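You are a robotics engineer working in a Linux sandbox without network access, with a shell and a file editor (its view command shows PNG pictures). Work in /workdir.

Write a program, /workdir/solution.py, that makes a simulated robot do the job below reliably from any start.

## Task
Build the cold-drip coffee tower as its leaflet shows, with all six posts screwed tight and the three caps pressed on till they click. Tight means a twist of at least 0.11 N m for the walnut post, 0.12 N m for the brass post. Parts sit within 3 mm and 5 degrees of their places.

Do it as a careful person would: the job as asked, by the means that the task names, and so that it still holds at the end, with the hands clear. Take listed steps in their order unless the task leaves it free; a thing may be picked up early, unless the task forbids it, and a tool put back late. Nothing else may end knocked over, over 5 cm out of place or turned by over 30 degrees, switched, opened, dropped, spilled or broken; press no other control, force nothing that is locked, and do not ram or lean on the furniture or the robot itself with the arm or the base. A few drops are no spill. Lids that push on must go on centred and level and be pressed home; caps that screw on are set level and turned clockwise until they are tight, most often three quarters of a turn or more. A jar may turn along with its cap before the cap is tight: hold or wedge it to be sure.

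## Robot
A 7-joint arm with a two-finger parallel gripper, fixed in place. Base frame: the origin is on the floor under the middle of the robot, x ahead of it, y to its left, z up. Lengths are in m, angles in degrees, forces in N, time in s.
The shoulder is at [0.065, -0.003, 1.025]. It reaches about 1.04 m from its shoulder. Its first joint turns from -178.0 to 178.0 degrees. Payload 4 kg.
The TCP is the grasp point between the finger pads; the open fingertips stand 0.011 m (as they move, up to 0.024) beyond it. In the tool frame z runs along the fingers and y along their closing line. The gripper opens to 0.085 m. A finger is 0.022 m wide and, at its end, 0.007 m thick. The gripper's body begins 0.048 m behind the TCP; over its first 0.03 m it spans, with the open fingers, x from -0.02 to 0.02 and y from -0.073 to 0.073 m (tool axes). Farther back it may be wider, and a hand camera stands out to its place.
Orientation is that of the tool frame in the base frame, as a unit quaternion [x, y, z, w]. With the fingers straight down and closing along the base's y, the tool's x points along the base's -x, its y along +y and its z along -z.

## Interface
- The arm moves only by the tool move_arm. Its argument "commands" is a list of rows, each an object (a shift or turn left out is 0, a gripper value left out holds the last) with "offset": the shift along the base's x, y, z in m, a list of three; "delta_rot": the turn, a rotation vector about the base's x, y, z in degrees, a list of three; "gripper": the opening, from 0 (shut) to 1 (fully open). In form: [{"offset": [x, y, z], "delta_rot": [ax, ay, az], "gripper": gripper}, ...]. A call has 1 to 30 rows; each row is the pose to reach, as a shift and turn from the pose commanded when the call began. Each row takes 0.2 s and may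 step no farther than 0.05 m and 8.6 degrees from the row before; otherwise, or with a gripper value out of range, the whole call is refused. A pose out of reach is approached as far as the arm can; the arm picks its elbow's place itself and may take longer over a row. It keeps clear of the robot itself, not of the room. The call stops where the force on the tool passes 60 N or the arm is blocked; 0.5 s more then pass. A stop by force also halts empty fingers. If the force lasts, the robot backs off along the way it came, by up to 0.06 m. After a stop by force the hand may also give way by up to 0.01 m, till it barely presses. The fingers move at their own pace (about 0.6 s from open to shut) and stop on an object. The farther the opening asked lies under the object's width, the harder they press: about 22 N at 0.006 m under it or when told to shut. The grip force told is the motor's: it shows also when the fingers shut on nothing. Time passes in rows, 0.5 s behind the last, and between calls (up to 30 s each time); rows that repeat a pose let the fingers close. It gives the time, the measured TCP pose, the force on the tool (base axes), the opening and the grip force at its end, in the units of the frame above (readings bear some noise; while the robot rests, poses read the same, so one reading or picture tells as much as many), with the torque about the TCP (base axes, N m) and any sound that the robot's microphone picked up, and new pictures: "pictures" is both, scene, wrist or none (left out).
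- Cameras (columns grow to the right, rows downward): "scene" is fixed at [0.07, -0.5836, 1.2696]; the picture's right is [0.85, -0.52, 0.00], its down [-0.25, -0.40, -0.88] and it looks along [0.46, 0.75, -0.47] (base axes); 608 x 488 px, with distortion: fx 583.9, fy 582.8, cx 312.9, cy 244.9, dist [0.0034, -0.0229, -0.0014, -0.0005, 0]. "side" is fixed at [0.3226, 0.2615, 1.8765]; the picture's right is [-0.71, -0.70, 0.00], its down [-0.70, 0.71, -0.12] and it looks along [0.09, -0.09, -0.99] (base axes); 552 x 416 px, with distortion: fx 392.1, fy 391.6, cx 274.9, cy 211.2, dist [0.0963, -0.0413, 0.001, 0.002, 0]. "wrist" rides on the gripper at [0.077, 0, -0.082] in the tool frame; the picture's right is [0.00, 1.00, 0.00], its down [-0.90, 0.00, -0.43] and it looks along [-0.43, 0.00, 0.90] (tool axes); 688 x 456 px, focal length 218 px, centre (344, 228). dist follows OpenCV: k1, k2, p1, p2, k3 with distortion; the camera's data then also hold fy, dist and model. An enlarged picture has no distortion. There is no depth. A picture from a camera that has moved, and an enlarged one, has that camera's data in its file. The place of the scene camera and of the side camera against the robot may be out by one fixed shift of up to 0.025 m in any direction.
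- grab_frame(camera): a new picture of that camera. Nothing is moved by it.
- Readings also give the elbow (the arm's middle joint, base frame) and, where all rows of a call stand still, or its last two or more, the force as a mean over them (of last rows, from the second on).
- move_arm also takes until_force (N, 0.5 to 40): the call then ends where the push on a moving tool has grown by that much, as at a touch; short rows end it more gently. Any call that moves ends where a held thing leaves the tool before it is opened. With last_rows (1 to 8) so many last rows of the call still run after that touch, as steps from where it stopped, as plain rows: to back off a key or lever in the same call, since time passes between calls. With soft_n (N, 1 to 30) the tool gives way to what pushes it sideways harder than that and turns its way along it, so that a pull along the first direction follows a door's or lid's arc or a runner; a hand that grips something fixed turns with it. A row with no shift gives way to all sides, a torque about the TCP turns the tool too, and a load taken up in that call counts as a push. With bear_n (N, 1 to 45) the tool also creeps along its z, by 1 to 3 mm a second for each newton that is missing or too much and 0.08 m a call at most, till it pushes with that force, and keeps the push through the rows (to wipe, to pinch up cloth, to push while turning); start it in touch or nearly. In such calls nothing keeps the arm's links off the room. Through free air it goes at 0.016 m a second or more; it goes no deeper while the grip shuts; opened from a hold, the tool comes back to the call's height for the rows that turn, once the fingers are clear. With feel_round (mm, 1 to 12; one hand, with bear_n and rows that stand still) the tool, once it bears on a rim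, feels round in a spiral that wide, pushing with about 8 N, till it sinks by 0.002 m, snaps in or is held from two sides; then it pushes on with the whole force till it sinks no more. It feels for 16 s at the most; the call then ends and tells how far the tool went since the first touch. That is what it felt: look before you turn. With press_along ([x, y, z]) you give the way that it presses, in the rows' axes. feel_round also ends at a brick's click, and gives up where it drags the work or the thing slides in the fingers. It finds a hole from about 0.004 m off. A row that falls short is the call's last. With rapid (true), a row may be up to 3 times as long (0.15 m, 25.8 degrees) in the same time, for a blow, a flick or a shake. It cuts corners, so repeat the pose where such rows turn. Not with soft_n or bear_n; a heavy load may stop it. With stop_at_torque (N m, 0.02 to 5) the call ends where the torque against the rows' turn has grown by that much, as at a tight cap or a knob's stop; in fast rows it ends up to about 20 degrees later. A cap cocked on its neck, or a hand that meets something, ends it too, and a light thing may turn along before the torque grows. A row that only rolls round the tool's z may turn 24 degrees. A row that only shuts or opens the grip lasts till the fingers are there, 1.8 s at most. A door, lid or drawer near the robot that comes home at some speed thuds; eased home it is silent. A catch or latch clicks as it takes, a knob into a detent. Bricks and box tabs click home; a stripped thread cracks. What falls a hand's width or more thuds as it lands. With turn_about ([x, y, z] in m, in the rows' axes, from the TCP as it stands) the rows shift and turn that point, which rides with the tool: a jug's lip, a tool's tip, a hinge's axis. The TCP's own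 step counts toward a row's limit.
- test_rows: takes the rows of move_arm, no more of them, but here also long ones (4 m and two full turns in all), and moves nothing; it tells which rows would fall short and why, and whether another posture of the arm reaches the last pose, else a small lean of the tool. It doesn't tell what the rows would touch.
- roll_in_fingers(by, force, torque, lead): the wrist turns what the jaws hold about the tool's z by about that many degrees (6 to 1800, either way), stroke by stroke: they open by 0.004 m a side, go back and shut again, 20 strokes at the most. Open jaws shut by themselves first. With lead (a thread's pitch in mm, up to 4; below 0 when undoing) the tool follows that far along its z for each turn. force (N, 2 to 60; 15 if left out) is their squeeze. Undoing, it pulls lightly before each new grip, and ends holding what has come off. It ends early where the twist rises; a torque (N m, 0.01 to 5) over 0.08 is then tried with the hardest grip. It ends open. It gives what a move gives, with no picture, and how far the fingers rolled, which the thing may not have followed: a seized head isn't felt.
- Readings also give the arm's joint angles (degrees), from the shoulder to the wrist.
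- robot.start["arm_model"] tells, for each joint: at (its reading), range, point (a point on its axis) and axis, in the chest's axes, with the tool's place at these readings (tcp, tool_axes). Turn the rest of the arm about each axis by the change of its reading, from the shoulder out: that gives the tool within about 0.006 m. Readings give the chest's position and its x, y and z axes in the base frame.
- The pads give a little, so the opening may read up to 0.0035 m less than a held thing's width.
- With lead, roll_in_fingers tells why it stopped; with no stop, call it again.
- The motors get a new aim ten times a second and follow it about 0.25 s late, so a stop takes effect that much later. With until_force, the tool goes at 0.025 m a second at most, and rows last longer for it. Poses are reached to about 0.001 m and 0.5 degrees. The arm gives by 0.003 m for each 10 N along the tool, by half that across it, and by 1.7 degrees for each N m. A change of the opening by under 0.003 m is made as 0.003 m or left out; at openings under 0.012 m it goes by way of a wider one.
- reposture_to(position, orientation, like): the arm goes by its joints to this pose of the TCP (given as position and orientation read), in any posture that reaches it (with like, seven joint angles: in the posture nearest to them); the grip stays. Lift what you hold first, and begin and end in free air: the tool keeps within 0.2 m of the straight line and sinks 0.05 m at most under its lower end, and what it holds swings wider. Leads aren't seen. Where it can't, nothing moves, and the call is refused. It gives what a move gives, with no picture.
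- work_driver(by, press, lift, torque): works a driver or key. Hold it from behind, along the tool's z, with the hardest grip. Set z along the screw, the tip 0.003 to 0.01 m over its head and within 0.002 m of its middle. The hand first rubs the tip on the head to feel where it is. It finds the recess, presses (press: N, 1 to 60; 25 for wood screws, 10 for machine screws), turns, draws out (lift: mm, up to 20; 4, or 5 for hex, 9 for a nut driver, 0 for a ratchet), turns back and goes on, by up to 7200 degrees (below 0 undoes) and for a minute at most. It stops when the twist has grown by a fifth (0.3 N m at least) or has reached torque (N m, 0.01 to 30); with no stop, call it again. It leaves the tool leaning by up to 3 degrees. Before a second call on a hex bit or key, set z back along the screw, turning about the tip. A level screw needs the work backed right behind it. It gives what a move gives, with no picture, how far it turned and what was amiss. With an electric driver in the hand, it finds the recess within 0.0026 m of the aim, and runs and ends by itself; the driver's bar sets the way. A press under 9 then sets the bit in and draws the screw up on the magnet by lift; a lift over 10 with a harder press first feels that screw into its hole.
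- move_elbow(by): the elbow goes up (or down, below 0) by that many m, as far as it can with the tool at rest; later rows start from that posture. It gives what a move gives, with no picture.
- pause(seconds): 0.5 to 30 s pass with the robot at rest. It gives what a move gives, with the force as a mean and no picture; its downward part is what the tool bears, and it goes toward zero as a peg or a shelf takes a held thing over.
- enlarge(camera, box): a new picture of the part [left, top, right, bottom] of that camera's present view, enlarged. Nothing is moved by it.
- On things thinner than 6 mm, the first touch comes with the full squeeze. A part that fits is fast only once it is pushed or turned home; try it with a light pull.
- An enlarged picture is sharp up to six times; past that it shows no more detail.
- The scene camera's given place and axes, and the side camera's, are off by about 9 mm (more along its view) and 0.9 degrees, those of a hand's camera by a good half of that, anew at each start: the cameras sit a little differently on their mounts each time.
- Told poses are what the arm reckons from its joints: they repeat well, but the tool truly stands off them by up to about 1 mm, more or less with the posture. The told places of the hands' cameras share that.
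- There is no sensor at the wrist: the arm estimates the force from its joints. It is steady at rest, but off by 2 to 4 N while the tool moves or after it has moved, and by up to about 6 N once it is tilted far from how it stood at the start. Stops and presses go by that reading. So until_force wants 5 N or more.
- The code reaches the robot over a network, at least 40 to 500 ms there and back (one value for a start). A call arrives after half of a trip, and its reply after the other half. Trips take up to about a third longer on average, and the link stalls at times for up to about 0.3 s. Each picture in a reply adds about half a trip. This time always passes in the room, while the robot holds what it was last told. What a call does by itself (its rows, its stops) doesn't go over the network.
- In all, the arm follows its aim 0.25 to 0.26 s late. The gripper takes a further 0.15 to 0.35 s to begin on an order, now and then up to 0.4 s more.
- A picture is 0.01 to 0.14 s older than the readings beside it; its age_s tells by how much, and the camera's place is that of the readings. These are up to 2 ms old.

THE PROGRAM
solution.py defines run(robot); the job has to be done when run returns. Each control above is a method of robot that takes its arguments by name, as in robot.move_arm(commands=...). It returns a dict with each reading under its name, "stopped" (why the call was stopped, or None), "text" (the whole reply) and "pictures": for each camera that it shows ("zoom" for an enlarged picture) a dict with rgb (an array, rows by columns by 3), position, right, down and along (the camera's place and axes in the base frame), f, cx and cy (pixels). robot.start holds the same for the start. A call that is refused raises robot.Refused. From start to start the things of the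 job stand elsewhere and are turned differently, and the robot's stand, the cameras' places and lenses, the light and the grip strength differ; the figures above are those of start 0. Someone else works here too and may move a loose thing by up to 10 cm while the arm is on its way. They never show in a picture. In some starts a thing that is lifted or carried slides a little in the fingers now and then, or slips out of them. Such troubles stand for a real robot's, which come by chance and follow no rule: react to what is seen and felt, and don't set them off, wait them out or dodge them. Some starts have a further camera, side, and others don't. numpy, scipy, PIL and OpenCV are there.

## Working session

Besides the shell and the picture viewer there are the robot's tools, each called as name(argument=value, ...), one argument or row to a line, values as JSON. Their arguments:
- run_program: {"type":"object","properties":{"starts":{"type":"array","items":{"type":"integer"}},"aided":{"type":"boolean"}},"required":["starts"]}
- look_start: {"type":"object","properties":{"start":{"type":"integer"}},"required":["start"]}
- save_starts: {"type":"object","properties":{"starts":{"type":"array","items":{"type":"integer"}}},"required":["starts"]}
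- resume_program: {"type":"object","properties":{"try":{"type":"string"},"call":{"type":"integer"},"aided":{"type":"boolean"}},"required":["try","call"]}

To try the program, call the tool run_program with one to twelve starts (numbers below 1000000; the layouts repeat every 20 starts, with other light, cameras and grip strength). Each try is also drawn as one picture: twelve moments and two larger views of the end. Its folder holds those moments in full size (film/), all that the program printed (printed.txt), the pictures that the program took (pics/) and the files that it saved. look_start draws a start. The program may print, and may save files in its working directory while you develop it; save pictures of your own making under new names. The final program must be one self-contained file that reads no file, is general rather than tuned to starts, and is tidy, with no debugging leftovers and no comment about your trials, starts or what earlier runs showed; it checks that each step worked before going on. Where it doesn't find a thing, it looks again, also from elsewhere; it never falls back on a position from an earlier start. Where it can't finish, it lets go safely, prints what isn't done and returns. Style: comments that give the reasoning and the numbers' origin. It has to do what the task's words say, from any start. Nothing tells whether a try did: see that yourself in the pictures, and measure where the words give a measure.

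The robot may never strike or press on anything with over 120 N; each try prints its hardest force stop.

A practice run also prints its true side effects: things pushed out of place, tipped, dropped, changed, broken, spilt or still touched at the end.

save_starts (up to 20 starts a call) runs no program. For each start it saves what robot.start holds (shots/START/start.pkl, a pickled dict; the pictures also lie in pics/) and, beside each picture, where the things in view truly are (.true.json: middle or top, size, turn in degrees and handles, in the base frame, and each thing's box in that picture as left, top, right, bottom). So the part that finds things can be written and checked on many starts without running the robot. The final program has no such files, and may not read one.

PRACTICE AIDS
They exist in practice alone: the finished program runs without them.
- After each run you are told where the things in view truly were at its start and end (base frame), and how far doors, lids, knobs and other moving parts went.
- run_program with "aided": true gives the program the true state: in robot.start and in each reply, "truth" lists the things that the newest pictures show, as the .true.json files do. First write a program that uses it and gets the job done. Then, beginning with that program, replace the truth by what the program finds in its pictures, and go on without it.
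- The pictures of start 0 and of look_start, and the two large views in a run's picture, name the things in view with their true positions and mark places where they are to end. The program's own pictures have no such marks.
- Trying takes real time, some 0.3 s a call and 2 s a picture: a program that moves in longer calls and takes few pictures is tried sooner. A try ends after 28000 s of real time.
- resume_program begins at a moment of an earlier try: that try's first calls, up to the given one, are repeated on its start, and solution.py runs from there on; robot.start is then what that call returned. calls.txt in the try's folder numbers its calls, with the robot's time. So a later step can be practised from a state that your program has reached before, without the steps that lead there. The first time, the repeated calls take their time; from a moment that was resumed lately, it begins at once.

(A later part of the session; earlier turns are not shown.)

run_program(
  starts=[0,5,14,18],
  aided=true,
)

```text
start 0: the program ran to its end; ended at 737 s after 332 calls; force stops 1, the hardest at 60 N; side effects: none; picture: runs/007_start0/film.png
truly, at the start (base frame, m): tower base middle [0.52, 0.2, 0.767], turned -90.0 degrees; ring shelf middle [0.468, 0.01, 0.771], turned -90.0 degrees; ring shelf middle [0.64, 0.01, 0.771], turned -90.0 degrees; blue-banded beaker middle [0.521, 0.634, 0.785], turned 168.0 degrees; beaker lid middle [0.44, -0.113, 0.766], turned -90.0 degrees; steel filter cup middle [0.585, 0.345, 0.793], turned -90.0 degrees; drip screen middle [0.53, -0.113, 0.799], turned -90.0 degrees; amber water jar middle [0.585, 0.42, 0.805], turned -90.0 degrees; jar lid middle [0.397, -0.201, 0.766], turned -18.0 degrees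; walnut post middle [0.415, 0.515, 0.823], turned -90.0 degrees; brass post middle [0.48, 0.515, 0.819], turned -90.0 degrees; post cap middle [0.672, 0.278, 0.76], turned -72.0 degrees; walnut post middle [0.415, 0.455, 0.823], turned -90.0 degrees; brass post middle [0.48, 0.455, 0.819], turned -90.0 degrees; post cap middle [0.505, 0.356, 0.768], turned -28.0 degrees; walnut post middle [0.415, 0.395, 0.823], turned -90.0 degrees
truly, at the end (base frame, m): tower base middle [0.519, 0.2, 0.767], turned -91.0 degrees; ring shelf middle [0.471, 0.015, 0.771], turned -91.0 degrees; ring shelf middle [0.519, 0.202, 0.987], turned -90.0 degrees; blue-banded beaker middle [0.431, 0.667, 0.779], turned 68.0 degrees; beaker lid middle [0.519, 0.2, 0.78], turned -54.0 degrees; steel filter cup middle [0.585, 0.345, 0.793], turned -90.0 degrees; drip screen middle [0.53, -0.113, 0.799], turned -90.0 degrees; amber water jar middle [0.52, 0.199, 0.999], turned -109.0 degrees; jar lid middle [0.526, 0.188, 1.058], turned 30.0 degrees; walnut post middle [0.489, 0.253, 0.838], turned 34.0 degrees; brass post middle [0.489, 0.253, 0.951], turned -112.0 degrees; post cap middle [0.652, 0.214, 0.759], turned -67.0 degrees; walnut post middle [0.487, 0.148, 0.837], turned -119.0 degrees; brass post middle [0.48, 0.455, 0.819], turned -90.0 degrees; post cap middle [0.505, 0.356, 0.768], turned -28.0 degrees; walnut post middle [0.58, 0.199, 0.837], turned -123.0 degrees
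.5  0.5] F=[-0.1, 0.6, 0.3] M=[0.04, -0.09, -0.1] w=0.0 ff=17.7 j=[  9  31 -38  72  19  82 -15] stop=None {'stops so far': '1, the hardest at 60 N'}
    gap -12.0
[press] t=689.1 rt=1266 p=[0.4897, 0.254, 1.0374] e=[-0.2  0.9  1.7] F=[0.0, 0.6, 3.0] M=[0.04, -0.04, -0.1] w=0.0 ff=11.9 j=[  9  31 -38  72  19  82 -15] stop=None {'stops so far': '1, the hardest at 60 N'}
    gap -12.3
[press] t=690.1 rt=1268 p=[0.4897, 0.254, 1.0374] e=[-0.2  0.9  3.2] F=[-0.4, 0.3, 5.7] M=[0.04, -0.08, -0.11] w=0.0 ff=12.4 j=[  9  31 -38  72  19  82 -15] stop=None {'stops so far': '1, the hardest at 60 N'}
    gap -12.3
[press] t=691.2 rt=1270 p=[0.4897, 0.254, 1.0374] e=[-0.2  0.9  4.7] F=[-0.6, -0.1, 7.4] M=[0.05, -0.08, -0.12] w=0.0 ff=12.0 j=[  9  31 -38  72  19  82 -15] stop=None {'stops so far': '1, the hardest at 60 N'}
    gap -12.3
[grip jar] t=700.4 rt=1287 p=[0.5857, 0.4199, 0.8484] e=[ 0.3 -0.4  0. ] F=[1.6, 1.1, 0.0] M=[-0.03, 0.11, -0.06] w=0.0551 ff=22.0 j=[ 23  54 -33  69  35  51 -22] stop=None {'mean force': [1.29, 1.06, -0.14], 'stops so far': '1, the hardest at 60 N'}
[hover jar] t=706.9 rt=1305 p=[0.5205, 0.2, 1.1067] e=[ 0.1 -0.3  0.3] F=[0.4, 1.2, -0.1] M=[0.02, 0.1, -0.18] w=0.0551 ff=21.5 j=[ -3  19 -38  79  14  72 -11] stop=None {'stops so far': '1, the hardest at 60 N'}
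[down jar] t=711.9 rt=1318 p=[0.5211, 0.2007, 1.053] e=[0.7 0.4 0.6] F=[-0.1, 1.2, -1.2] M=[0.14, -0.11, -0.08] w=0.0551 ff=22.0 j=[ -4  21 -39  87  17  63 -14] stop=None {'stops so far': '1, the hardest at 60 N'}
    gap -3.4
[grip jar lid] t=723.1 rt=1336 p=[0.3977, -0.2003, 0.794] e=[0.3 0.4 0.1] F=[1.3, 0.6, 0.5] M=[0.06, 0.07, -0.25] w=0.0156 ff=15.8 j=[-39  34 -12 116  13  31 -12] stop=None {'mean force': [1.31, 0.49, 0.28], 'stops so far': '1, the hardest at 60 N'}
[hover jar lid] t=730.3 rt=1353 p=[0.5207, 0.2012, 1.1128] e=[ 0.3  0.9 -0.1] F=[0.2, 1.7, -2.1] M=[-0.11, -0.07, -0.13] w=0.0156 ff=16.2 j=[  5  31 -37  59  18  95 -12] stop=None {'stops so far': '1, the hardest at 60 N'}
[down jar lid] t=733.6 rt=1361 p=[0.5201, 0.2001, 1.096] e=[-0.3 -0.2  0. ] F=[-0.1, 1.7, 0.4] M=[-0.13, -0.06, -0.26] w=0.0156 ff=15.4 j=[  4  30 -37  62  18  92 -13] stop=stopped in row 7: the force on the tool changed by as much a {'stops so far': '1, the hardest at 60 N'}
    gap -1.9
[end] t=736.4 rt=1370 p=[0.5207, 0.2001, 1.1355] e=[ 0.3 -0.2 -0.5] F=[-1.0, 0.6, -1.0] M=[0.01, -0.15, -0.11] w=0.0299 ff=0.0 j=[  6  31 -37  54  18 100 -12] stop=None {'stops so far': '1, the hardest at 60 N'}

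start 5: the program ran to its end; ended at 774 s after 335 calls; force stops 1, the hardest at 87 N; side effects: none; picture: runs/007_start5/film.png
truly, at the start (base frame, m): tower base middle [0.62, 0.1, 0.767], turned -90.0 degrees; ring shelf middle [0.568, -0.09, 0.771], turned -90.0 degrees; ring shelf middle [0.74, -0.09, 0.771], turned -90.0 degrees; blue-banded beaker middle [0.685, 0.405, 0.793], turned -90.0 degrees; beaker lid middle [0.54, -0.213, 0.766], turned -90.0 degrees; steel filter cup middle [0.685, 0.245, 0.793], turned -90.0 degrees; drip screen middle [0.63, -0.213, 0.799], turned -90.0 degrees; amber water jar middle [0.685, 0.32, 0.805], turned -90.0 degrees; jar lid middle [0.725, -0.213, 0.774], turned -90.0 degrees; walnut post middle [0.515, 0.415, 0.823], turned -90.0 degrees; brass post middle [0.58, 0.415, 0.819], turned -90.0 degrees; post cap middle [0.558, 0.212, 0.768], turned 123.0 degrees; walnut post middle [0.515, 0.355, 0.823], turned -90.0 degrees; brass post middle [0.58, 0.355, 0.819], turned -90.0 degrees; post cap middle [0.619, 0.279, 0.768], turned -166.0 degrees; walnut post middle [0.515, 0.295, 0.823], turned -90.0 degrees
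truly, at the end (base frame, m): tower base middle [0.62, 0.1, 0.767], turned -90.0 degrees; ring shelf middle [0.576, -0.096, 0.771], turned -86.0 degrees; ring shelf middle [0.621, 0.101, 1.0], turned -90.0 degrees; blue-banded beaker middle [0.62, 0.101, 0.807], turned -113.0 degrees; beaker lid middle [0.62, 0.101, 0.843], turned -56.0 degrees; steel filter cup middle [0.621, 0.101, 0.887], turned -99.0 degrees; drip screen middle [0.62, 0.1, 0.898], turned -61.0 degrees; amber water jar middle [0.621, 0.1, 1.012], turned -103.0 degrees; jar lid middle [0.62, 0.101, 1.069], turned -62.0 degrees; walnut post middle [0.59, 0.153, 0.838], turned 44.0 degrees; brass post middle [0.59, 0.153, 0.951], turned -111.0 degrees; post cap middle [0.56, 0.213, 0.768], turned 123.0 degrees; walnut post middle [0.59, 0.047, 0.837], turned -116.0 degrees; brass post middle [0.59, 0.047, 0.951], turned -119.0 degrees; post cap middle [0.621, 0.28, 0.768], turned -165.0 degrees; walnut post middle [0.681, 0.1, 0.837], turned -106.0 degrees
4, 1.0375] e=[0.1 0.3 0.3] F=[0.4, 0.4, 1.3] M=[0.02, 0.17, 0.04] w=0.0 ff=21.2 j=[  4  37 -25  59  15  87 -10] stop=None {'stops so far': '1, the hardest at 87 N'}
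    gap -12.2
[press] t=729.1 rt=1438 p=[0.59, 0.1535, 1.037] e=[0.1 0.4 1.3] F=[0.3, 0.4, 3.6] M=[0.01, 0.18, 0.06] w=0.0 ff=21.3 j=[  4  37 -25  59  15  87 -10] stop=None {'stops so far': '1, the hardest at 87 N'}
    gap -12.7
[press] t=730.1 rt=1441 p=[0.5901, 0.1536, 1.037] e=[0.2 0.5 2.8] F=[-0.2, 0.2, 7.0] M=[-0.02, 0.21, 0.05] w=0.0 ff=17.3 j=[  4  37 -25  59  15  87 -10] stop=None {'stops so far': '1, the hardest at 87 N'}
    gap -12.7
[press] t=731.1 rt=1443 p=[0.5901, 0.1536, 1.037] e=[0.2 0.5 4.3] F=[-0.5, 0.1, 8.7] M=[-0.04, 0.2, 0.05] w=0.0 ff=17.0 j=[  4  37 -25  60  15  86 -10] stop=None {'stops so far': '1, the hardest at 87 N'}
    gap -12.7
[grip jar] t=740.0 rt=1455 p=[0.6854, 0.3206, 0.8482] e=[ 0.   0.3 -0.2] F=[1.1, -0.1, 0.4] M=[-0.03, 0.22, -0.02] w=0.0557 ff=26.8 j=[ 17  56 -23  61  25  53 -14] stop=None {'mean force': [1.1, -0.12, 0.16], 'stops so far': '1, the hardest at 87 N'}
[hover jar] t=746.1 rt=1468 p=[0.6208, 0.1001, 1.1066] e=[ 0.4 -0.2  0.2] F=[0.1, 0.5, -1.3] M=[-0.09, 0.03, 0.04] w=0.0557 ff=26.9 j=[ -5  27 -27  65  14  76  -9] stop=None {'stops so far': '1, the hardest at 87 N'}
[down jar] t=751.0 rt=1479 p=[0.6206, 0.1, 1.0553] e=[ 0.2 -0.3  2.9] F=[-0.5, 0.1, 4.0] M=[-0.12, 0.13, 0.15] w=0.0557 ff=26.7 j=[ -5  28 -26  74  14  67 -10] stop=None {'stops so far': '1, the hardest at 87 N'}
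    gap -1.1
[grip jar lid] t=761.3 rt=1493 p=[0.7255, -0.2126, 0.8016] e=[ 0.1  0.1 -0.3] F=[1.1, -0.1, -0.4] M=[-0.06, 0.25, 0.1] w=0.0161 ff=17.9 j=[-22  70 -16  33  15  78  -5] stop=None {'mean force': [1.18, -0.15, -0.49], 'stops so far': '1, the hardest at 87 N'}
[hover jar lid] t=767.7 rt=1506 p=[0.6202, 0.1005, 1.1132] e=[-0.2  0.2  0.3] F=[1.3, 0.2, -0.8] M=[-0.13, 0.22, 0.07] w=0.0161 ff=18.2 j=[  3  40 -21  38  14 104  -6] stop=None {'stops so far': '1, the hardest at 87 N'}
[down jar lid] t=770.8 rt=1515 p=[0.6204, 0.1006, 1.0966] e=[0.  0.3 0. ] F=[0.8, 0.7, 1.6] M=[-0.05, 0.03, 0.02] w=0.0161 ff=17.9 j=[  2  40 -21  42  13 100  -6] stop=stopped in row 7: the force on the tool changed by as much a {'stops so far': '1, the hardest at 87 N'}
    gap -1.3
[end] t=773.4 rt=1522 p=[0.6202, 0.1004, 1.137] e=[-0.2  0.1  0.4] F=[0.5, 0.4, 0.9] M=[-0.06, 0.05, -0.04] w=0.0297 ff=0.1 j=[  4  41 -20  31  14 109  -5] stop=None {'stops so far': '1, the hardest at 87 N'}

start 14: the program ran to its end; ended at 640 s after 336 calls; force stops 1, the hardest at 64 N; side effects: drip lid on the floor; picture: runs/007_start14/film.png
truly, at the start (base frame, m): tower base middle [0.52, 0.3, 0.767], turned -90.0 degrees; ring shelf middle [0.468, 0.11, 0.771], turned -90.0 degrees; ring shelf middle [0.64, 0.11, 0.771], turned -90.0 degrees; blue-banded beaker middle [0.585, 0.605, 0.793], turned -90.0 degrees; beaker lid middle [0.44, -0.013, 0.766], turned -90.0 degrees; steel filter cup middle [0.585, 0.445, 0.793], turned -90.0 degrees; drip screen middle [0.53, -0.013, 0.799], turned -90.0 degrees; amber water jar middle [0.585, 0.52, 0.805], turned -90.0 degrees; jar lid middle [0.478, -0.093, 0.766], turned -92.0 degrees; walnut post middle [0.415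, 0.615, 0.823], turned -90.0 degrees; brass post middle [0.48, 0.615, 0.819], turned -90.0 degrees; post cap middle [0.398, 0.365, 0.76], turned 49.0 degrees; walnut post middle [0.415, 0.555, 0.823], turned -90.0 degrees; brass post middle [0.48, 0.555, 0.819], turned -90.0 degrees; post cap middle [0.465, 0.44, 0.768], turned 0.0 degrees; walnut post middle [0.415, 0.495, 0.823], turned -90.0 degrees
truly, at the end (base frame, m): tower base middle [0.518, 0.306, 0.767], turned -92.0 degrees; ring shelf middle [0.467, 0.115, 0.771], turned -89.0 degrees; ring shelf middle [0.526, 0.298, 0.894], turned -103.0 degrees; blue-banded beaker middle [0.519, 0.305, 0.807], turned -107.0 degrees; beaker lid middle [0.518, 0.304, 0.843], turned -57.0 degrees; steel filter cup middle [0.585, 0.445, 0.793], turned -90.0 degrees; drip screen middle [0.53, -0.013, 0.799], turned -90.0 degrees; amber water jar middle [0.519, 0.31, 0.909], turned -110.0 degrees; jar lid middle [-0.141, 1.013, 0.031], turned 141.0 degrees; walnut post middle [0.489, 0.36, 0.838], turned 50.0 degrees; brass post middle [0.489, 0.36, 0.951], turned -107.0 degrees; post cap middle [0.389, 0.365, 0.76], turned 46.0 degrees; walnut post middle [0.486, 0.254, 0.837], turned -114.0 degrees; brass post middle [0.48, 0.555, 0.819], turned -90.0 degrees; post cap middle [0.359, 0.425, 0.759], turned 38.0 degrees; walnut post middle [0.579, 0.304, 0.837], turned -116.0 degrees
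.0371] e=[-1.1 -0.8 -0.1] F=[-1.3, -2.7, 13.3] M=[0.12, 0.02, 0.03] w=0.0 ff=22.2 j=[ 30  36 -19  59  11  86  -7] stop=None {'stops so far': '1, the hardest at 64 N'}
    gap -12.6
[press] t=602.2 rt=1127 p=[0.4888, 0.3523, 1.0371] e=[-1.1 -0.8  1.4] F=[-1.5, -2.8, 14.6] M=[0.11, 0.04, 0.04] w=0.0 ff=22.5 j=[ 30  36 -19  59  11  86  -7] stop=None {'stops so far': '1, the hardest at 64 N'}
    gap -12.6
[press] t=603.0 rt=1129 p=[0.4888, 0.3523, 1.0371] e=[-1.1 -0.8  2.9] F=[-1.9, -3.3, 17.3] M=[0.12, 0.04, 0.04] w=0.0 ff=22.1 j=[ 30  36 -19  59  11  86  -7] stop=None {'stops so far': '1, the hardest at 64 N'}
    gap -12.6
[press] t=603.8 rt=1131 p=[0.4888, 0.3523, 1.0371] e=[-1.1 -0.8  4.4] F=[-2.2, -3.6, 18.7] M=[0.15, 0.01, 0.04] w=0.0 ff=22.5 j=[ 30  36 -19  59  11  86  -7] stop=None {'stops so far': '1, the hardest at 64 N'}
    gap -12.6
[grip jar] t=611.2 rt=1144 p=[0.5839, 0.5188, 0.841] e=[-1.5 -1.5 -7.4] F=[-0.8, 0.0, 1.9] M=[-0.14, -0.04, -0.03] w=0.054 ff=30.8 j=[ 39  60 -16  50  17  57  -8] stop=None {'mean force': [-0.71, 0.08, 2.1], 'stops so far': '1, the hardest at 64 N'}
[hover jar] t=616.3 rt=1158 p=[0.5191, 0.2989, 1.0991] e=[-1.3 -1.4 -7.3] F=[-1.6, 0.5, -0.8] M=[-0.18, -0.29, -0.1] w=0.054 ff=31.1 j=[ 21  23 -19  71   9  72  -6] stop=None {'stops so far': '1, the hardest at 64 N'}
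[down jar] t=620.6 rt=1168 p=[0.5194, 0.2989, 1.0447] e=[-1.  -1.4 -7.7] F=[-0.5, -0.2, 0.8] M=[0.02, 0.03, 0.16] w=0.054 ff=30.3 j=[ 21  24 -19  80  10  63  -7] stop=None {'stops so far': '1, the hardest at 64 N'}
    gap -11.7
[grip jar lid] t=629.5 rt=1181 p=[0.4784, -0.0937, 0.7913] e=[ 0.  -1.  -2.6] F=[-1.2, 0.2, 11.4] M=[0.09, 0.14, -0.04] w=0.0156 ff=19.2 j=[-13  37   0 109   0  33   1] stop=None {'mean force': [-1.77, 0.09, 11.06], 'stops so far': '1, the hardest at 64 N'}
[hover jar lid] t=635.8 rt=1193 p=[0.519, 0.2994, 1.1054] e=[-1.4 -0.9 -7.5] F=[-0.7, 0.4, -0.1] M=[-0.12, -0.03, 0.0] w=0.0156 ff=20.4 j=[ 26  35 -17  48  10  98  -6] stop=None {'stops so far': '1, the hardest at 64 N'}
[down jar lid] t=637.9 rt=1197 p=[0.5198, 0.299, 1.0865] e=[-0.6 -1.3 -7.4] F=[-0.4, 0.8, 1.3] M=[-0.24, 0.03, 0.14] w=0.0156 ff=19.2 j=[ 26  35 -17  51  10  95  -6] stop=None {'stops so far': '1, the hardest at 64 N'}
    gap -11.4
[end] t=640.1 rt=1202 p=[0.5188, 0.2993, 1.1258] e=[-1.6 -1.  -8.1] F=[-0.5, 0.4, 0.3] M=[-0.15, -0.11, -0.01] w=0.0296 ff=0.1 j=[ 27  36 -16  42  10 102  -5] stop=None {'heard': 'thud, thud', 'stops so far': '1, the hardest at 64 N'}

start 18: the program ran to its end; ended at 622 s after 329 calls; force stops 1, the hardest at 66 N; side effects: none; picture: runs/007_start18/film.png
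truly, at the start (base frame, m): tower base middle [0.52, 0.15, 0.767], turned -90.0 degrees; ring shelf middle [0.468, -0.04, 0.771], turned -90.0 degrees; ring shelf middle [0.64, -0.04, 0.771], turned -90.0 degrees; blue-banded beaker middle [0.634, 0.576, 0.785], turned -140.0 degrees; beaker lid middle [0.44, -0.163, 0.766], turned -90.0 degrees; steel filter cup middle [0.585, 0.295, 0.793], turned -90.0 degrees; drip screen middle [0.53, -0.163, 0.799], turned -90.0 degrees; amber water jar middle [0.585, 0.37, 0.805], turned -90.0 degrees; jar lid middle [0.625, -0.163, 0.774], turned -90.0 degrees; walnut post middle [0.415, 0.465, 0.823], turned -90.0 degrees; brass post middle [0.48, 0.465, 0.819], turned -90.0 degrees; post cap middle [0.7, 0.327, 0.76], turned 90.0 degrees; walnut post middle [0.415, 0.405, 0.823], turned -90.0 degrees; brass post middle [0.48, 0.405, 0.819], turned -90.0 degrees; post cap middle [0.465, 0.29, 0.768], turned 0.0 degrees; walnut post middle [0.415, 0.345, 0.823], turned -90.0 degrees
truly, at the end (base frame, m): tower base middle [0.52, 0.15, 0.767], turned -90.0 degrees; ring shelf middle [0.473, -0.036, 0.771], turned -91.0 degrees; ring shelf middle [0.521, 0.15, 0.997], turned -90.0 degrees; blue-banded beaker middle [0.521, 0.151, 0.807], turned -167.0 degrees; beaker lid middle [0.521, 0.151, 0.843], turned -49.0 degrees; steel filter cup middle [0.585, 0.295, 0.793], turned -90.0 degrees; drip screen middle [0.53, -0.163, 0.799], turned -90.0 degrees; amber water jar middle [0.52, 0.15, 1.01], turned -108.0 degrees; jar lid middle [0.521, 0.149, 1.066], turned -57.0 degrees; walnut post middle [0.49, 0.203, 0.838], turned 21.0 degrees; brass post middle [0.49, 0.203, 0.951], turned -109.0 degrees; post cap middle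 [0.49, 0.203, 1.016], turned 59.0 degrees; walnut post middle [0.49, 0.098, 0.837], turned -119.0 degrees; brass post middle [0.48, 0.405, 0.819], turned -90.0 degrees; post cap middle [0.465, 0.29, 0.768], turned 0.0 degrees; walnut post middle [0.581, 0.15, 0.837], turned -118.0 degrees
.8 rt=1099 p=[0.4906, 0.2037, 1.0497] e=[0.7 0.6 5.7] F=[-0.3, 0.1, 11.7] M=[0.0, -0.08, -0.42] w=0.0 ff=14.1 j=[  0  29 -43  76  19  82 -16] stop=None {'stops so far': '1, the hardest at 66 N'}
    gap -0.0
[press] t=585.6 rt=1102 p=[0.4904, 0.2041, 1.0494] e=[0.5 1.  6.9] F=[-0.9, 1.0, 12.4] M=[-0.17, -0.02, -0.39] w=0.0 ff=14.3 j=[  0  29 -42  76  19  82 -16] stop=None {'stops so far': '1, the hardest at 66 N'}
    gap -0.3
[press] t=586.4 rt=1105 p=[0.4904, 0.2044, 1.0492] e=[0.5 1.3 8.2] F=[-2.2, 0.7, 16.3] M=[-0.16, 0.01, -0.39] w=0.0 ff=14.3 j=[  0  29 -42  76  19  82 -16] stop=None {'stops so far': '1, the hardest at 66 N'}
    gap -0.5
[press] t=587.1 rt=1108 p=[0.4902, 0.2045, 1.0491] e=[0.3 1.4 9.6] F=[-2.3, 0.2, 17.8] M=[-0.18, 0.03, -0.35] w=0.0 ff=14.6 j=[  0  29 -42  76  19  82 -16] stop=None {'heard': 'snap', 'stops so far': '1, the hardest at 66 N'}
    gap -0.6
[grip jar] t=594.0 rt=1119 p=[0.5858, 0.3702, 0.8478] e=[ 0.4 -0.1 -0.6] F=[0.2, -0.2, -0.3] M=[-0.01, 0.07, -0.26] w=0.0556 ff=23.6 j=[ 17  51 -34  77  37  48 -25] stop=None {'mean force': [0.18, -0.32, -0.3], 'stops so far': '1, the hardest at 66 N'}
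[hover jar] t=598.9 rt=1131 p=[0.5207, 0.1499, 1.1063] e=[ 0.3 -0.4 -0.1] F=[0.0, 0.2, -2.2] M=[-0.02, 0.29, -0.17] w=0.0556 ff=23.9 j=[-13  17 -44  82  15  71 -12] stop=None {'stops so far': '1, the hardest at 66 N'}
[down jar] t=603.2 rt=1139 p=[0.5211, 0.1503, 1.0538] e=[0.7 0.  1.4] F=[-0.1, 0.1, 2.3] M=[0.02, 0.16, -0.26] w=0.0556 ff=24.0 j=[-13  18 -42  90  16  62 -14] stop=None {'stops so far': '1, the hardest at 66 N'}
    gap -2.6
[grip jar lid] t=611.8 rt=1150 p=[0.6258, -0.1626, 0.8014] e=[ 0.4  0.1 -0.5] F=[-1.2, 1.1, 0.1] M=[-0.3, 0.0, -0.15] w=0.016 ff=15.4 j=[-28  54 -24  72  23  58 -15] stop=None {'mean force': [-1.26, 1.05, 0.03], 'stops so far': '1, the hardest at 66 N'}
[hover jar lid] t=617.4 rt=1160 p=[0.5207, 0.1506, 1.1122] e=[ 0.3  0.3 -0.7] F=[-0.1, 0.1, -0.6] M=[0.06, 0.12, -0.11] w=0.016 ff=15.5 j=[ -3  28 -39  63  17  94 -13] stop=None {'stops so far': '1, the hardest at 66 N'}
[down jar lid] t=619.5 rt=1166 p=[0.5206, 0.15, 1.0948] e=[ 0.2 -0.3  0.9] F=[0.6, 0.5, 2.9] M=[-0.06, 0.13, 0.08] w=0.016 ff=15.6 j=[ -4  28 -38  66  17  91 -13] stop=None {'stops so far': '1, the hardest at 66 N'}
    gap -3.1
[end] t=621.6 rt=1171 p=[0.5202, 0.1503, 1.1338] e=[-0.2  0.  -0.1] F=[0.2, 0.4, -0.3] M=[0.06, 0.1, -0.26] w=0.03 ff=0.0 j=[ -2  28 -38  59  17  98 -12] stop=None {'stops so far': '1, the hardest at 66 N'}
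```

```bash
cd /workdir; cat > dev/sh.py <<'E'
import sys,re
for l in open(sys.argv[1]):
    l=re.sub(r" rt=\d+| stop=None|'mean force': \[[^\]]*\],? ?|'stops so far': '[^']*'|\{\}| p=\[[^\]]*\]",'',l.rstrip()); l=re.sub(r'\s+',' ',l).replace(' {}','')
    if len(sys.argv)<3 or re.search(sys.argv[2],l): print(l[:int(sys.argv[3]) if len(sys.argv)>3 else 200])
E
python3 dev/sh.py runs/007_start5/printed.txt . 420 | head -66 | cut -c1-330
```

```text
[repo] t=8.6 e=[0.8 0.1 0.1] F=[0.2, 0.4, 0.2] M=[-0.12, 0.08, 0.0] w=0.0851 ff=0.0 j=[-26 15 -1 76 0 90 0] 
[cal] t=37.7 e=[-0.6 0. 0.1] F=[-0.4, 1.0, 0.4] M=[-0.2, 0.09, 0.13] w=0.0851 ff=0.1 j=[-13 46 -6 63 4 81 -3] 
[grip beaker] t=46.8 e=[-0.6 0.7 0.5] F=[1.3, -0.7, 1.0] M=[-0.12, 0.15, 0.16] w=0.0581 ff=26.5 j=[ 31 72 -11 24 11 78 -3]
[hover beaker] t=53.5 e=[ 0. 0. -0.6] F=[0.1, -0.6, -2.0] M=[0.09, 0.01, 0.08] w=0.0581 ff=26.3 j=[ 4 43 -10 83 9 49 -6] 
[down beaker] t=56.4 e=[ 0.9 -0.4 0. ] F=[1.0, 1.1, 1.0] M=[-0.12, 0.18, 0.14] w=0.0581 ff=26.3 j=[ 5 44 -9 84 9 47 -7] stop=stopped in row 7: the force on the tool changed by as much a 
 gap 0.4
[grip lid] t=66.4 e=[ 0.1 -0.5 0.9] F=[-0.1, 0.6, 2.5] M=[0.01, 0.09, 0.1] w=0.0539 ff=13.3 j=[-24 46 0 89 0 45 1]
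[hover lid] t=72.1 e=[-0.3 -0.3 -0.3] F=[0.9, 0.4, -0.5] M=[-0.11, 0.16, 0.13] w=0.0537 ff=12.8 j=[ 5 44 -9 73 7 63 -5] 
[down lid] t=75.1 e=[0.8 0. 0. ] F=[0.5, -0.7, 1.2] M=[0.18, 0.2, 0.09] w=0.0539 ff=13.1 j=[ 5 45 -9 74 7 61 -5] stop=stopped in row 7: the force on the tool changed by as much a 
 gap 0.6
[grip walnut post] t=84.7 e=[ 0.1 -0.4 -0.3] F=[1.0, 0.2, 1.0] M=[-0.05, 0.3, 0.04] w=0.0235 ff=26.0 j=[ 25 42 -14 81 11 58 -8]
[hover walnut post] t=90.4 e=[-0.4 -0.1 0.3] F=[0.1, -0.2, 0.2] M=[-0.02, 0.05, 0.13] w=0.0235 ff=26.0 j=[ 5 51 -9 54 7 75 -4] 
[down walnut post] t=93.3 e=[-0.1 -0.2 0. ] F=[1.1, 0.6, 1.1] M=[-0.03, 0.2, 0.15] w=0.0235 ff=26.2 j=[ 6 52 -9 56 7 73 -4] stop=stopped in row 8: the force on the tool changed by as much a 
 gap 3.7
[turn] t=96.0 e=[-0.2 0.2 -0. ] F=[0.6, 0.1, -0.1] M=[-0.11, 0.27, 0.16] w=0.0235 ff=26.3 j=[ 31 61 60 58 -49 84 -105] 
[back] t=104.4 e=[ 0.1 -0.2 0.3] F=[0.8, 0.1, 0.0] M=[0.01, 0.26, 0.06] w=0.024 ff=25.9 j=[-10 61 -53 55 45 81 107]
[turn] t=109.1 e=[-0.2 -0.3 -0.1] F=[-0.1, -0.6, 0.4] M=[-0.07, 0.16, -0.01] w=0.024 ff=25.9 j=[ 31 61 60 58 -50 84 -104] 
[back] t=117.1 e=[ 0. -0.2 0.1] F=[-0.3, 0.7, 0.2] M=[-0.11, 0.03, 0.07] w=0.0235 ff=26.2 j=[-10 61 -53 55 45 81 107]
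[turn] t=121.8 e=[-0.4 -0.3 -0.1] F=[0.2, 0.0, -0.2] M=[-0.06, 0.18, 0.05] w=0.0235 ff=26.4 j=[ 31 61 60 58 -50 84 -104] 
[back] t=130.1 e=[ 0. -0.5 -0.2] F=[0.0, 0.3, -0.1] M=[0.01, 0.08, 0.11] w=0.024 ff=26.4 j=[-10 61 -53 55 45 81 107]
[turn] t=134.5 e=[-0.2 0.2 -0.6] F=[0.3, -0.1, 0.1] M=[-0.01, -0.01, 0.02] w=0.024 ff=26.0 j=[ 30 60 56 58 -46 82 -86] 
[back] t=142.2 e=[-0.1 -0.4 -0. ] F=[0.7, -0.2, -0.3] M=[0.01, 0.22, 0.05] w=0.024 ff=26.3 j=[-11 62 -56 55 48 82 106]
steps 0.06 [(98, -0.03), (86, 0.01), (74, 0.06), (62, 0.09), (50, 0.07), (38, 0.06), (26, 0.07), (14, 0.07), (2, 0.07), (-10, 0.15), (-22, 0.05), (-34, 0.14), (-46, 0.19), (-58, 0.29)]
[stepped] t=158.2 e=[ 0. -0.2 -0.2] F=[0.2, -0.5, -2.5] M=[-0.07, 0.22, 0.29] w=0.0235 ff=25.9 j=[ 5 52 -9 56 7 72 -62] 
[grip walnut post] t=170.2 e=[-0.1 -0.1 0.4] F=[0.3, 0.7, -0.2] M=[-0.08, 0.2, 0.1] w=0.0235 ff=26.8 j=[ 24 49 -27 72 23 64 -16]
[hover walnut post] t=176.2 e=[-0.3 0.5 -0. ] F=[0.8, 0.5, 1.2] M=[-0.13, 0.17, 0.07] w=0.0235 ff=26.3 j=[ -7 40 -20 81 14 62 -11] 
[down walnut post] t=179.1 e=[-0.3 -0.3 0. ] F=[1.8, 0.5, 1.2] M=[-0.07, 0.3, 0.07] w=0.0235 ff=26.0 j=[ -6 40 -20 82 15 60 -11] stop=stopped in row 8: the force on the tool changed by as much a 
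 gap 4.2
[turn] t=181.6 e=[-0.9 0.3 -0.2] F=[-1.5, -1.7, -1.7] M=[0.01, 0.11, 0.09] w=0.0235 ff=26.2 j=[ 42 60 79 84 -58 84 -87] 
[back] t=189.5 e=[-0.2 -0.6 0.4] F=[0.6, 0.4, 0.3] M=[-0.03, 0.09, 0.12] w=0.024 ff=25.9 j=[-26 55 -64 81 50 74 93]
[turn] t=193.9 e=[-0.5 0.5 0.2] F=[-2.7, -0.5, 0.3] M=[0.16, 0.14, 0.16] w=0.024 ff=26.4 j=[ 39 53 67 84 -50 76 -92] 
[back] t=201.6 e=[-0.3 0. 0.2] F=[0.6, -0.1, -0.4] M=[-0.12, 0.27, 0.06] w=0.024 ff=26.3 j=[-28 60 -73 81 57 80 89]
[turn] t=206.1 e=[-0.7 0.1 -0.1] F=[-2.4, -0.5, 0.6] M=[-0.17, 0.23, 0.03] w=0.0235 ff=26.3 j=[ 40 55 71 84 -52 78 -91] 
[back] t=214.1 e=[-0.5 0. -0.3] F=[0.5, 0.5, 1.0] M=[-0.09, 0.1, 0.09] w=0.0235 ff=26.6 j=[-25 55 -63 81 49 74 94]
[turn] t=218.1 e=[-0.7 0.2 -0.5] F=[-2.5, 0.2, 0.4] M=[-0.07, 0.29, 0.06] w=0.0235 ff=26.5 j=[ 39 54 68 85 -50 76 -72] 
[back] t=225.4 e=[-0.2 -0.3 -0. ] F=[1.0, 0.7, 0.4] M=[-0.08, 0.23, 0.1] w=0.024 ff=26.5 j=[-26 56 -65 82 51 74 93]
[roll] t=242.3 e=[0. 0. 0.] F=[0.6, 0.0, -0.2] M=[-0.02, 0.14, 0.01] w=0.0356 ff=0.0 j=[-12 43 -30 82 23 62 -13] stop=the twist at the wrist rose to the torque asked for {'fingers rolled': 172.0, 'strokes': 3}
[grip walnut post] t=251.5 e=[-0.1 0.3 0.1] F=[0.8, 0.9, -0.3] M=[-0.08, 0.2, 0.02] w=0.024 ff=26.5 j=[ 28 55 -35 61 30 72 -17]
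[hover walnut post] t=257.2 e=[ 0.2 0.5 -0.1] F=[0.8, 1.3, 0.4] M=[-0.23, 0.2, 0.05] w=0.024 ff=26.7 j=[ 0 44 -31 76 23 66 -16] 
[down walnut post] t=260.0 e=[ 0.5 -0. 0. ] F=[0.6, 1.0, 0.7] M=[-0.26, 0.16, 0.09] w=0.024 ff=26.2 j=[ -1 45 -32 77 24 64 -17] stop=stopped in row 8: the force on the tool changed by as much a 
 gap 4.0
[roll] t=321.7 e=[0. 0. 0.] F=[0.5, 0.1, -0.2] M=[0.01, 0.18, 0.02] w=0.0356 ff=0.0 j=[ 38 45 40 80 -30 65 -167] {'fingers rolled': 910.0, 'strokes': 6}
probe [0.02, 0.05, 0.09, 0.08, 0.09, 0.1]
[STOP] t=341.5 e=[0. 0. 0.] F=[2.6, -0.1, 4.9] M=[-0.04, 0.44, 0.09] w=0.0616 ff=0.0 j=[ 22 77 88 86 -79 88 -131] stop=stopped in row 4: the force on the tool passed its limit at
[grip shelf] t=343.8 e=[0.1 0.4 3.7] F=[-1.3, 0.4, 13.5] M=[0.11, 0.2, 0.08] w=0.0469 ff=2.4 j=[ 22 77 88 85 -78 88 -131]
[STOP] t=345.3 e=[0. 0. 0.] F=[0.2, -0.2, 3.1] M=[0.04, 0.25, 0.06] w=0.0449 ff=0.1 j=[ 22 76 88 85 -78 88 -119] stop=stopped in row 2: the held thing left the tool; the commande
[hover shelf] t=353.6 e=[ 0.3 -0. -0.3] F=[1.4, 0.4, 1.6] M=[0.04, 0.27, 0.1] w=0.0449 ff=0.1 j=[ 32 53 62 66 -46 84 53]
[down shelf] t=357.2 e=[ 0.6 0.4 -0.8] F=[0.3, 0.0, 1.0] M=[-0.05, 0.16, 0.18] w=0.0449 ff=0.1 j=[ 32 56 62 69 -48 80 54]
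 gap -4.8
[grip cup] t=366.7 e=[ 0.9 -0.1 4.4] F=[-0.2, -0.3, 6.8] M=[0.23, 0.16, 0.04] w=0.0493 ff=26.3 j=[ 44 65 61 62 -58 72 30]
[hover cup] t=372.3 e=[ 0.4 0. -0.3] F=[0.1, 1.2, -0.4] M=[-0.19, 0.19, 0.07] w=0.0493 ff=26.7 j=[ 44 47 70 78 -48 77 34]
[down cup] t=376.3 e=[1.1 1. 0.2] F=[0.2, -0.1, 0.3] M=[-0.04, 0.25, 0.11] w=0.0493 ff=26.7 j=[ 44 49 69 82 -51 74 36]
 gap -3.8
[grip screen] t=386.5 e=[ 0.4 -0.3 -0.3] F=[0.8, -0.2, 0.9] M=[0.08, 0.18, 0.05] w=0.0121 ff=20.7 j=[ 6 62 65 66 -55 81 32]
[hover screen] t=392.3 e=[ 0.1 0.3 -0.6] F=[1.1, -0.3, -0.5] M=[-0.04, 0.22, -0.02] w=0.0121 ff=20.7 j=[ 36 48 69 56 -44 99 26]
[down screen] t=399.1 e=[ 0.6 -0.2 -0.7] F=[0.8, -0.1, -0.4] M=[0.05, 0.09, 0.06] w=0.0121 ff=21.2 j=[ 39 51 67 67 -46 88 30]
 gap -4.7
[grip brass post] t=408.6 e=[ 0.5 0.3 -0.3] F=[0.7, 0.9, 1.1] M=[-0.15, 0.17, 0.07] w=0.0176 ff=19.3 j=[ 56 60 62 68 -51 80 31]
[hover brass post] t=414.1 e=[ 0.8 -0.2 -0.9] F=[0.3, 0.8, 0.3] M=[-0.08, 0.12, 0.07] w=0.0176 ff=20.2 j=[ 27 56 65 40 -50 102 19]
[down brass post] t=417.0 e=[-0.1 -0.1 0. ] F=[0.0, 0.6, 1.4] M=[-0.04, 0.14, 0.08] w=0.0176 ff=19.4 j=[ 28 56 65 43 -49 100 20] stop=stopped in row 8: the force on the tool changed by as much a
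 gap 3.8
[turn] t=420.1 e=[-0.4 -0.9 -0.1] F=[-3.9, -1.5, 0.7] M=[-0.23, 0.18, 0.14] w=0.0176 ff=19.1 j=[ 30 61 81 43 -63 106 -107]
[back] t=429.2 e=[-0.4 0.4 0.4] F=[-1.4, -1.0, 1.0] M=[-0.05, 0.23, -0.01] w=0.018 ff=19.0 j=[ -3 54 -43 40 34 94 116]
[turn] t=434.3 e=[-0.6 -0.9 0.2] F=[-1.2, -3.7, 0.0] M=[-0.18, 0.12, 0.1] w=0.018 ff=18.3 j=[ 23 51 44 43 -32 94 -116]
[back] t=442.6 e=[ 0.2 -0.5 1. ] F=[-0.5, -0.5, 1.0] M=[-0.12, 0.29, 0.12] w=0.0176 ff=18.2 j=[ -3 53 -42 40 32 94 117]
[turn] t=447.6 e=[ 0.2 -0.1 0.7] F=[-1.5, -1.1, -0.8] M=[-0.23, 0.12, 0.1] w=0.0176 ff=18.7 j=[ 22 51 42 42 -31 94 -116]
```

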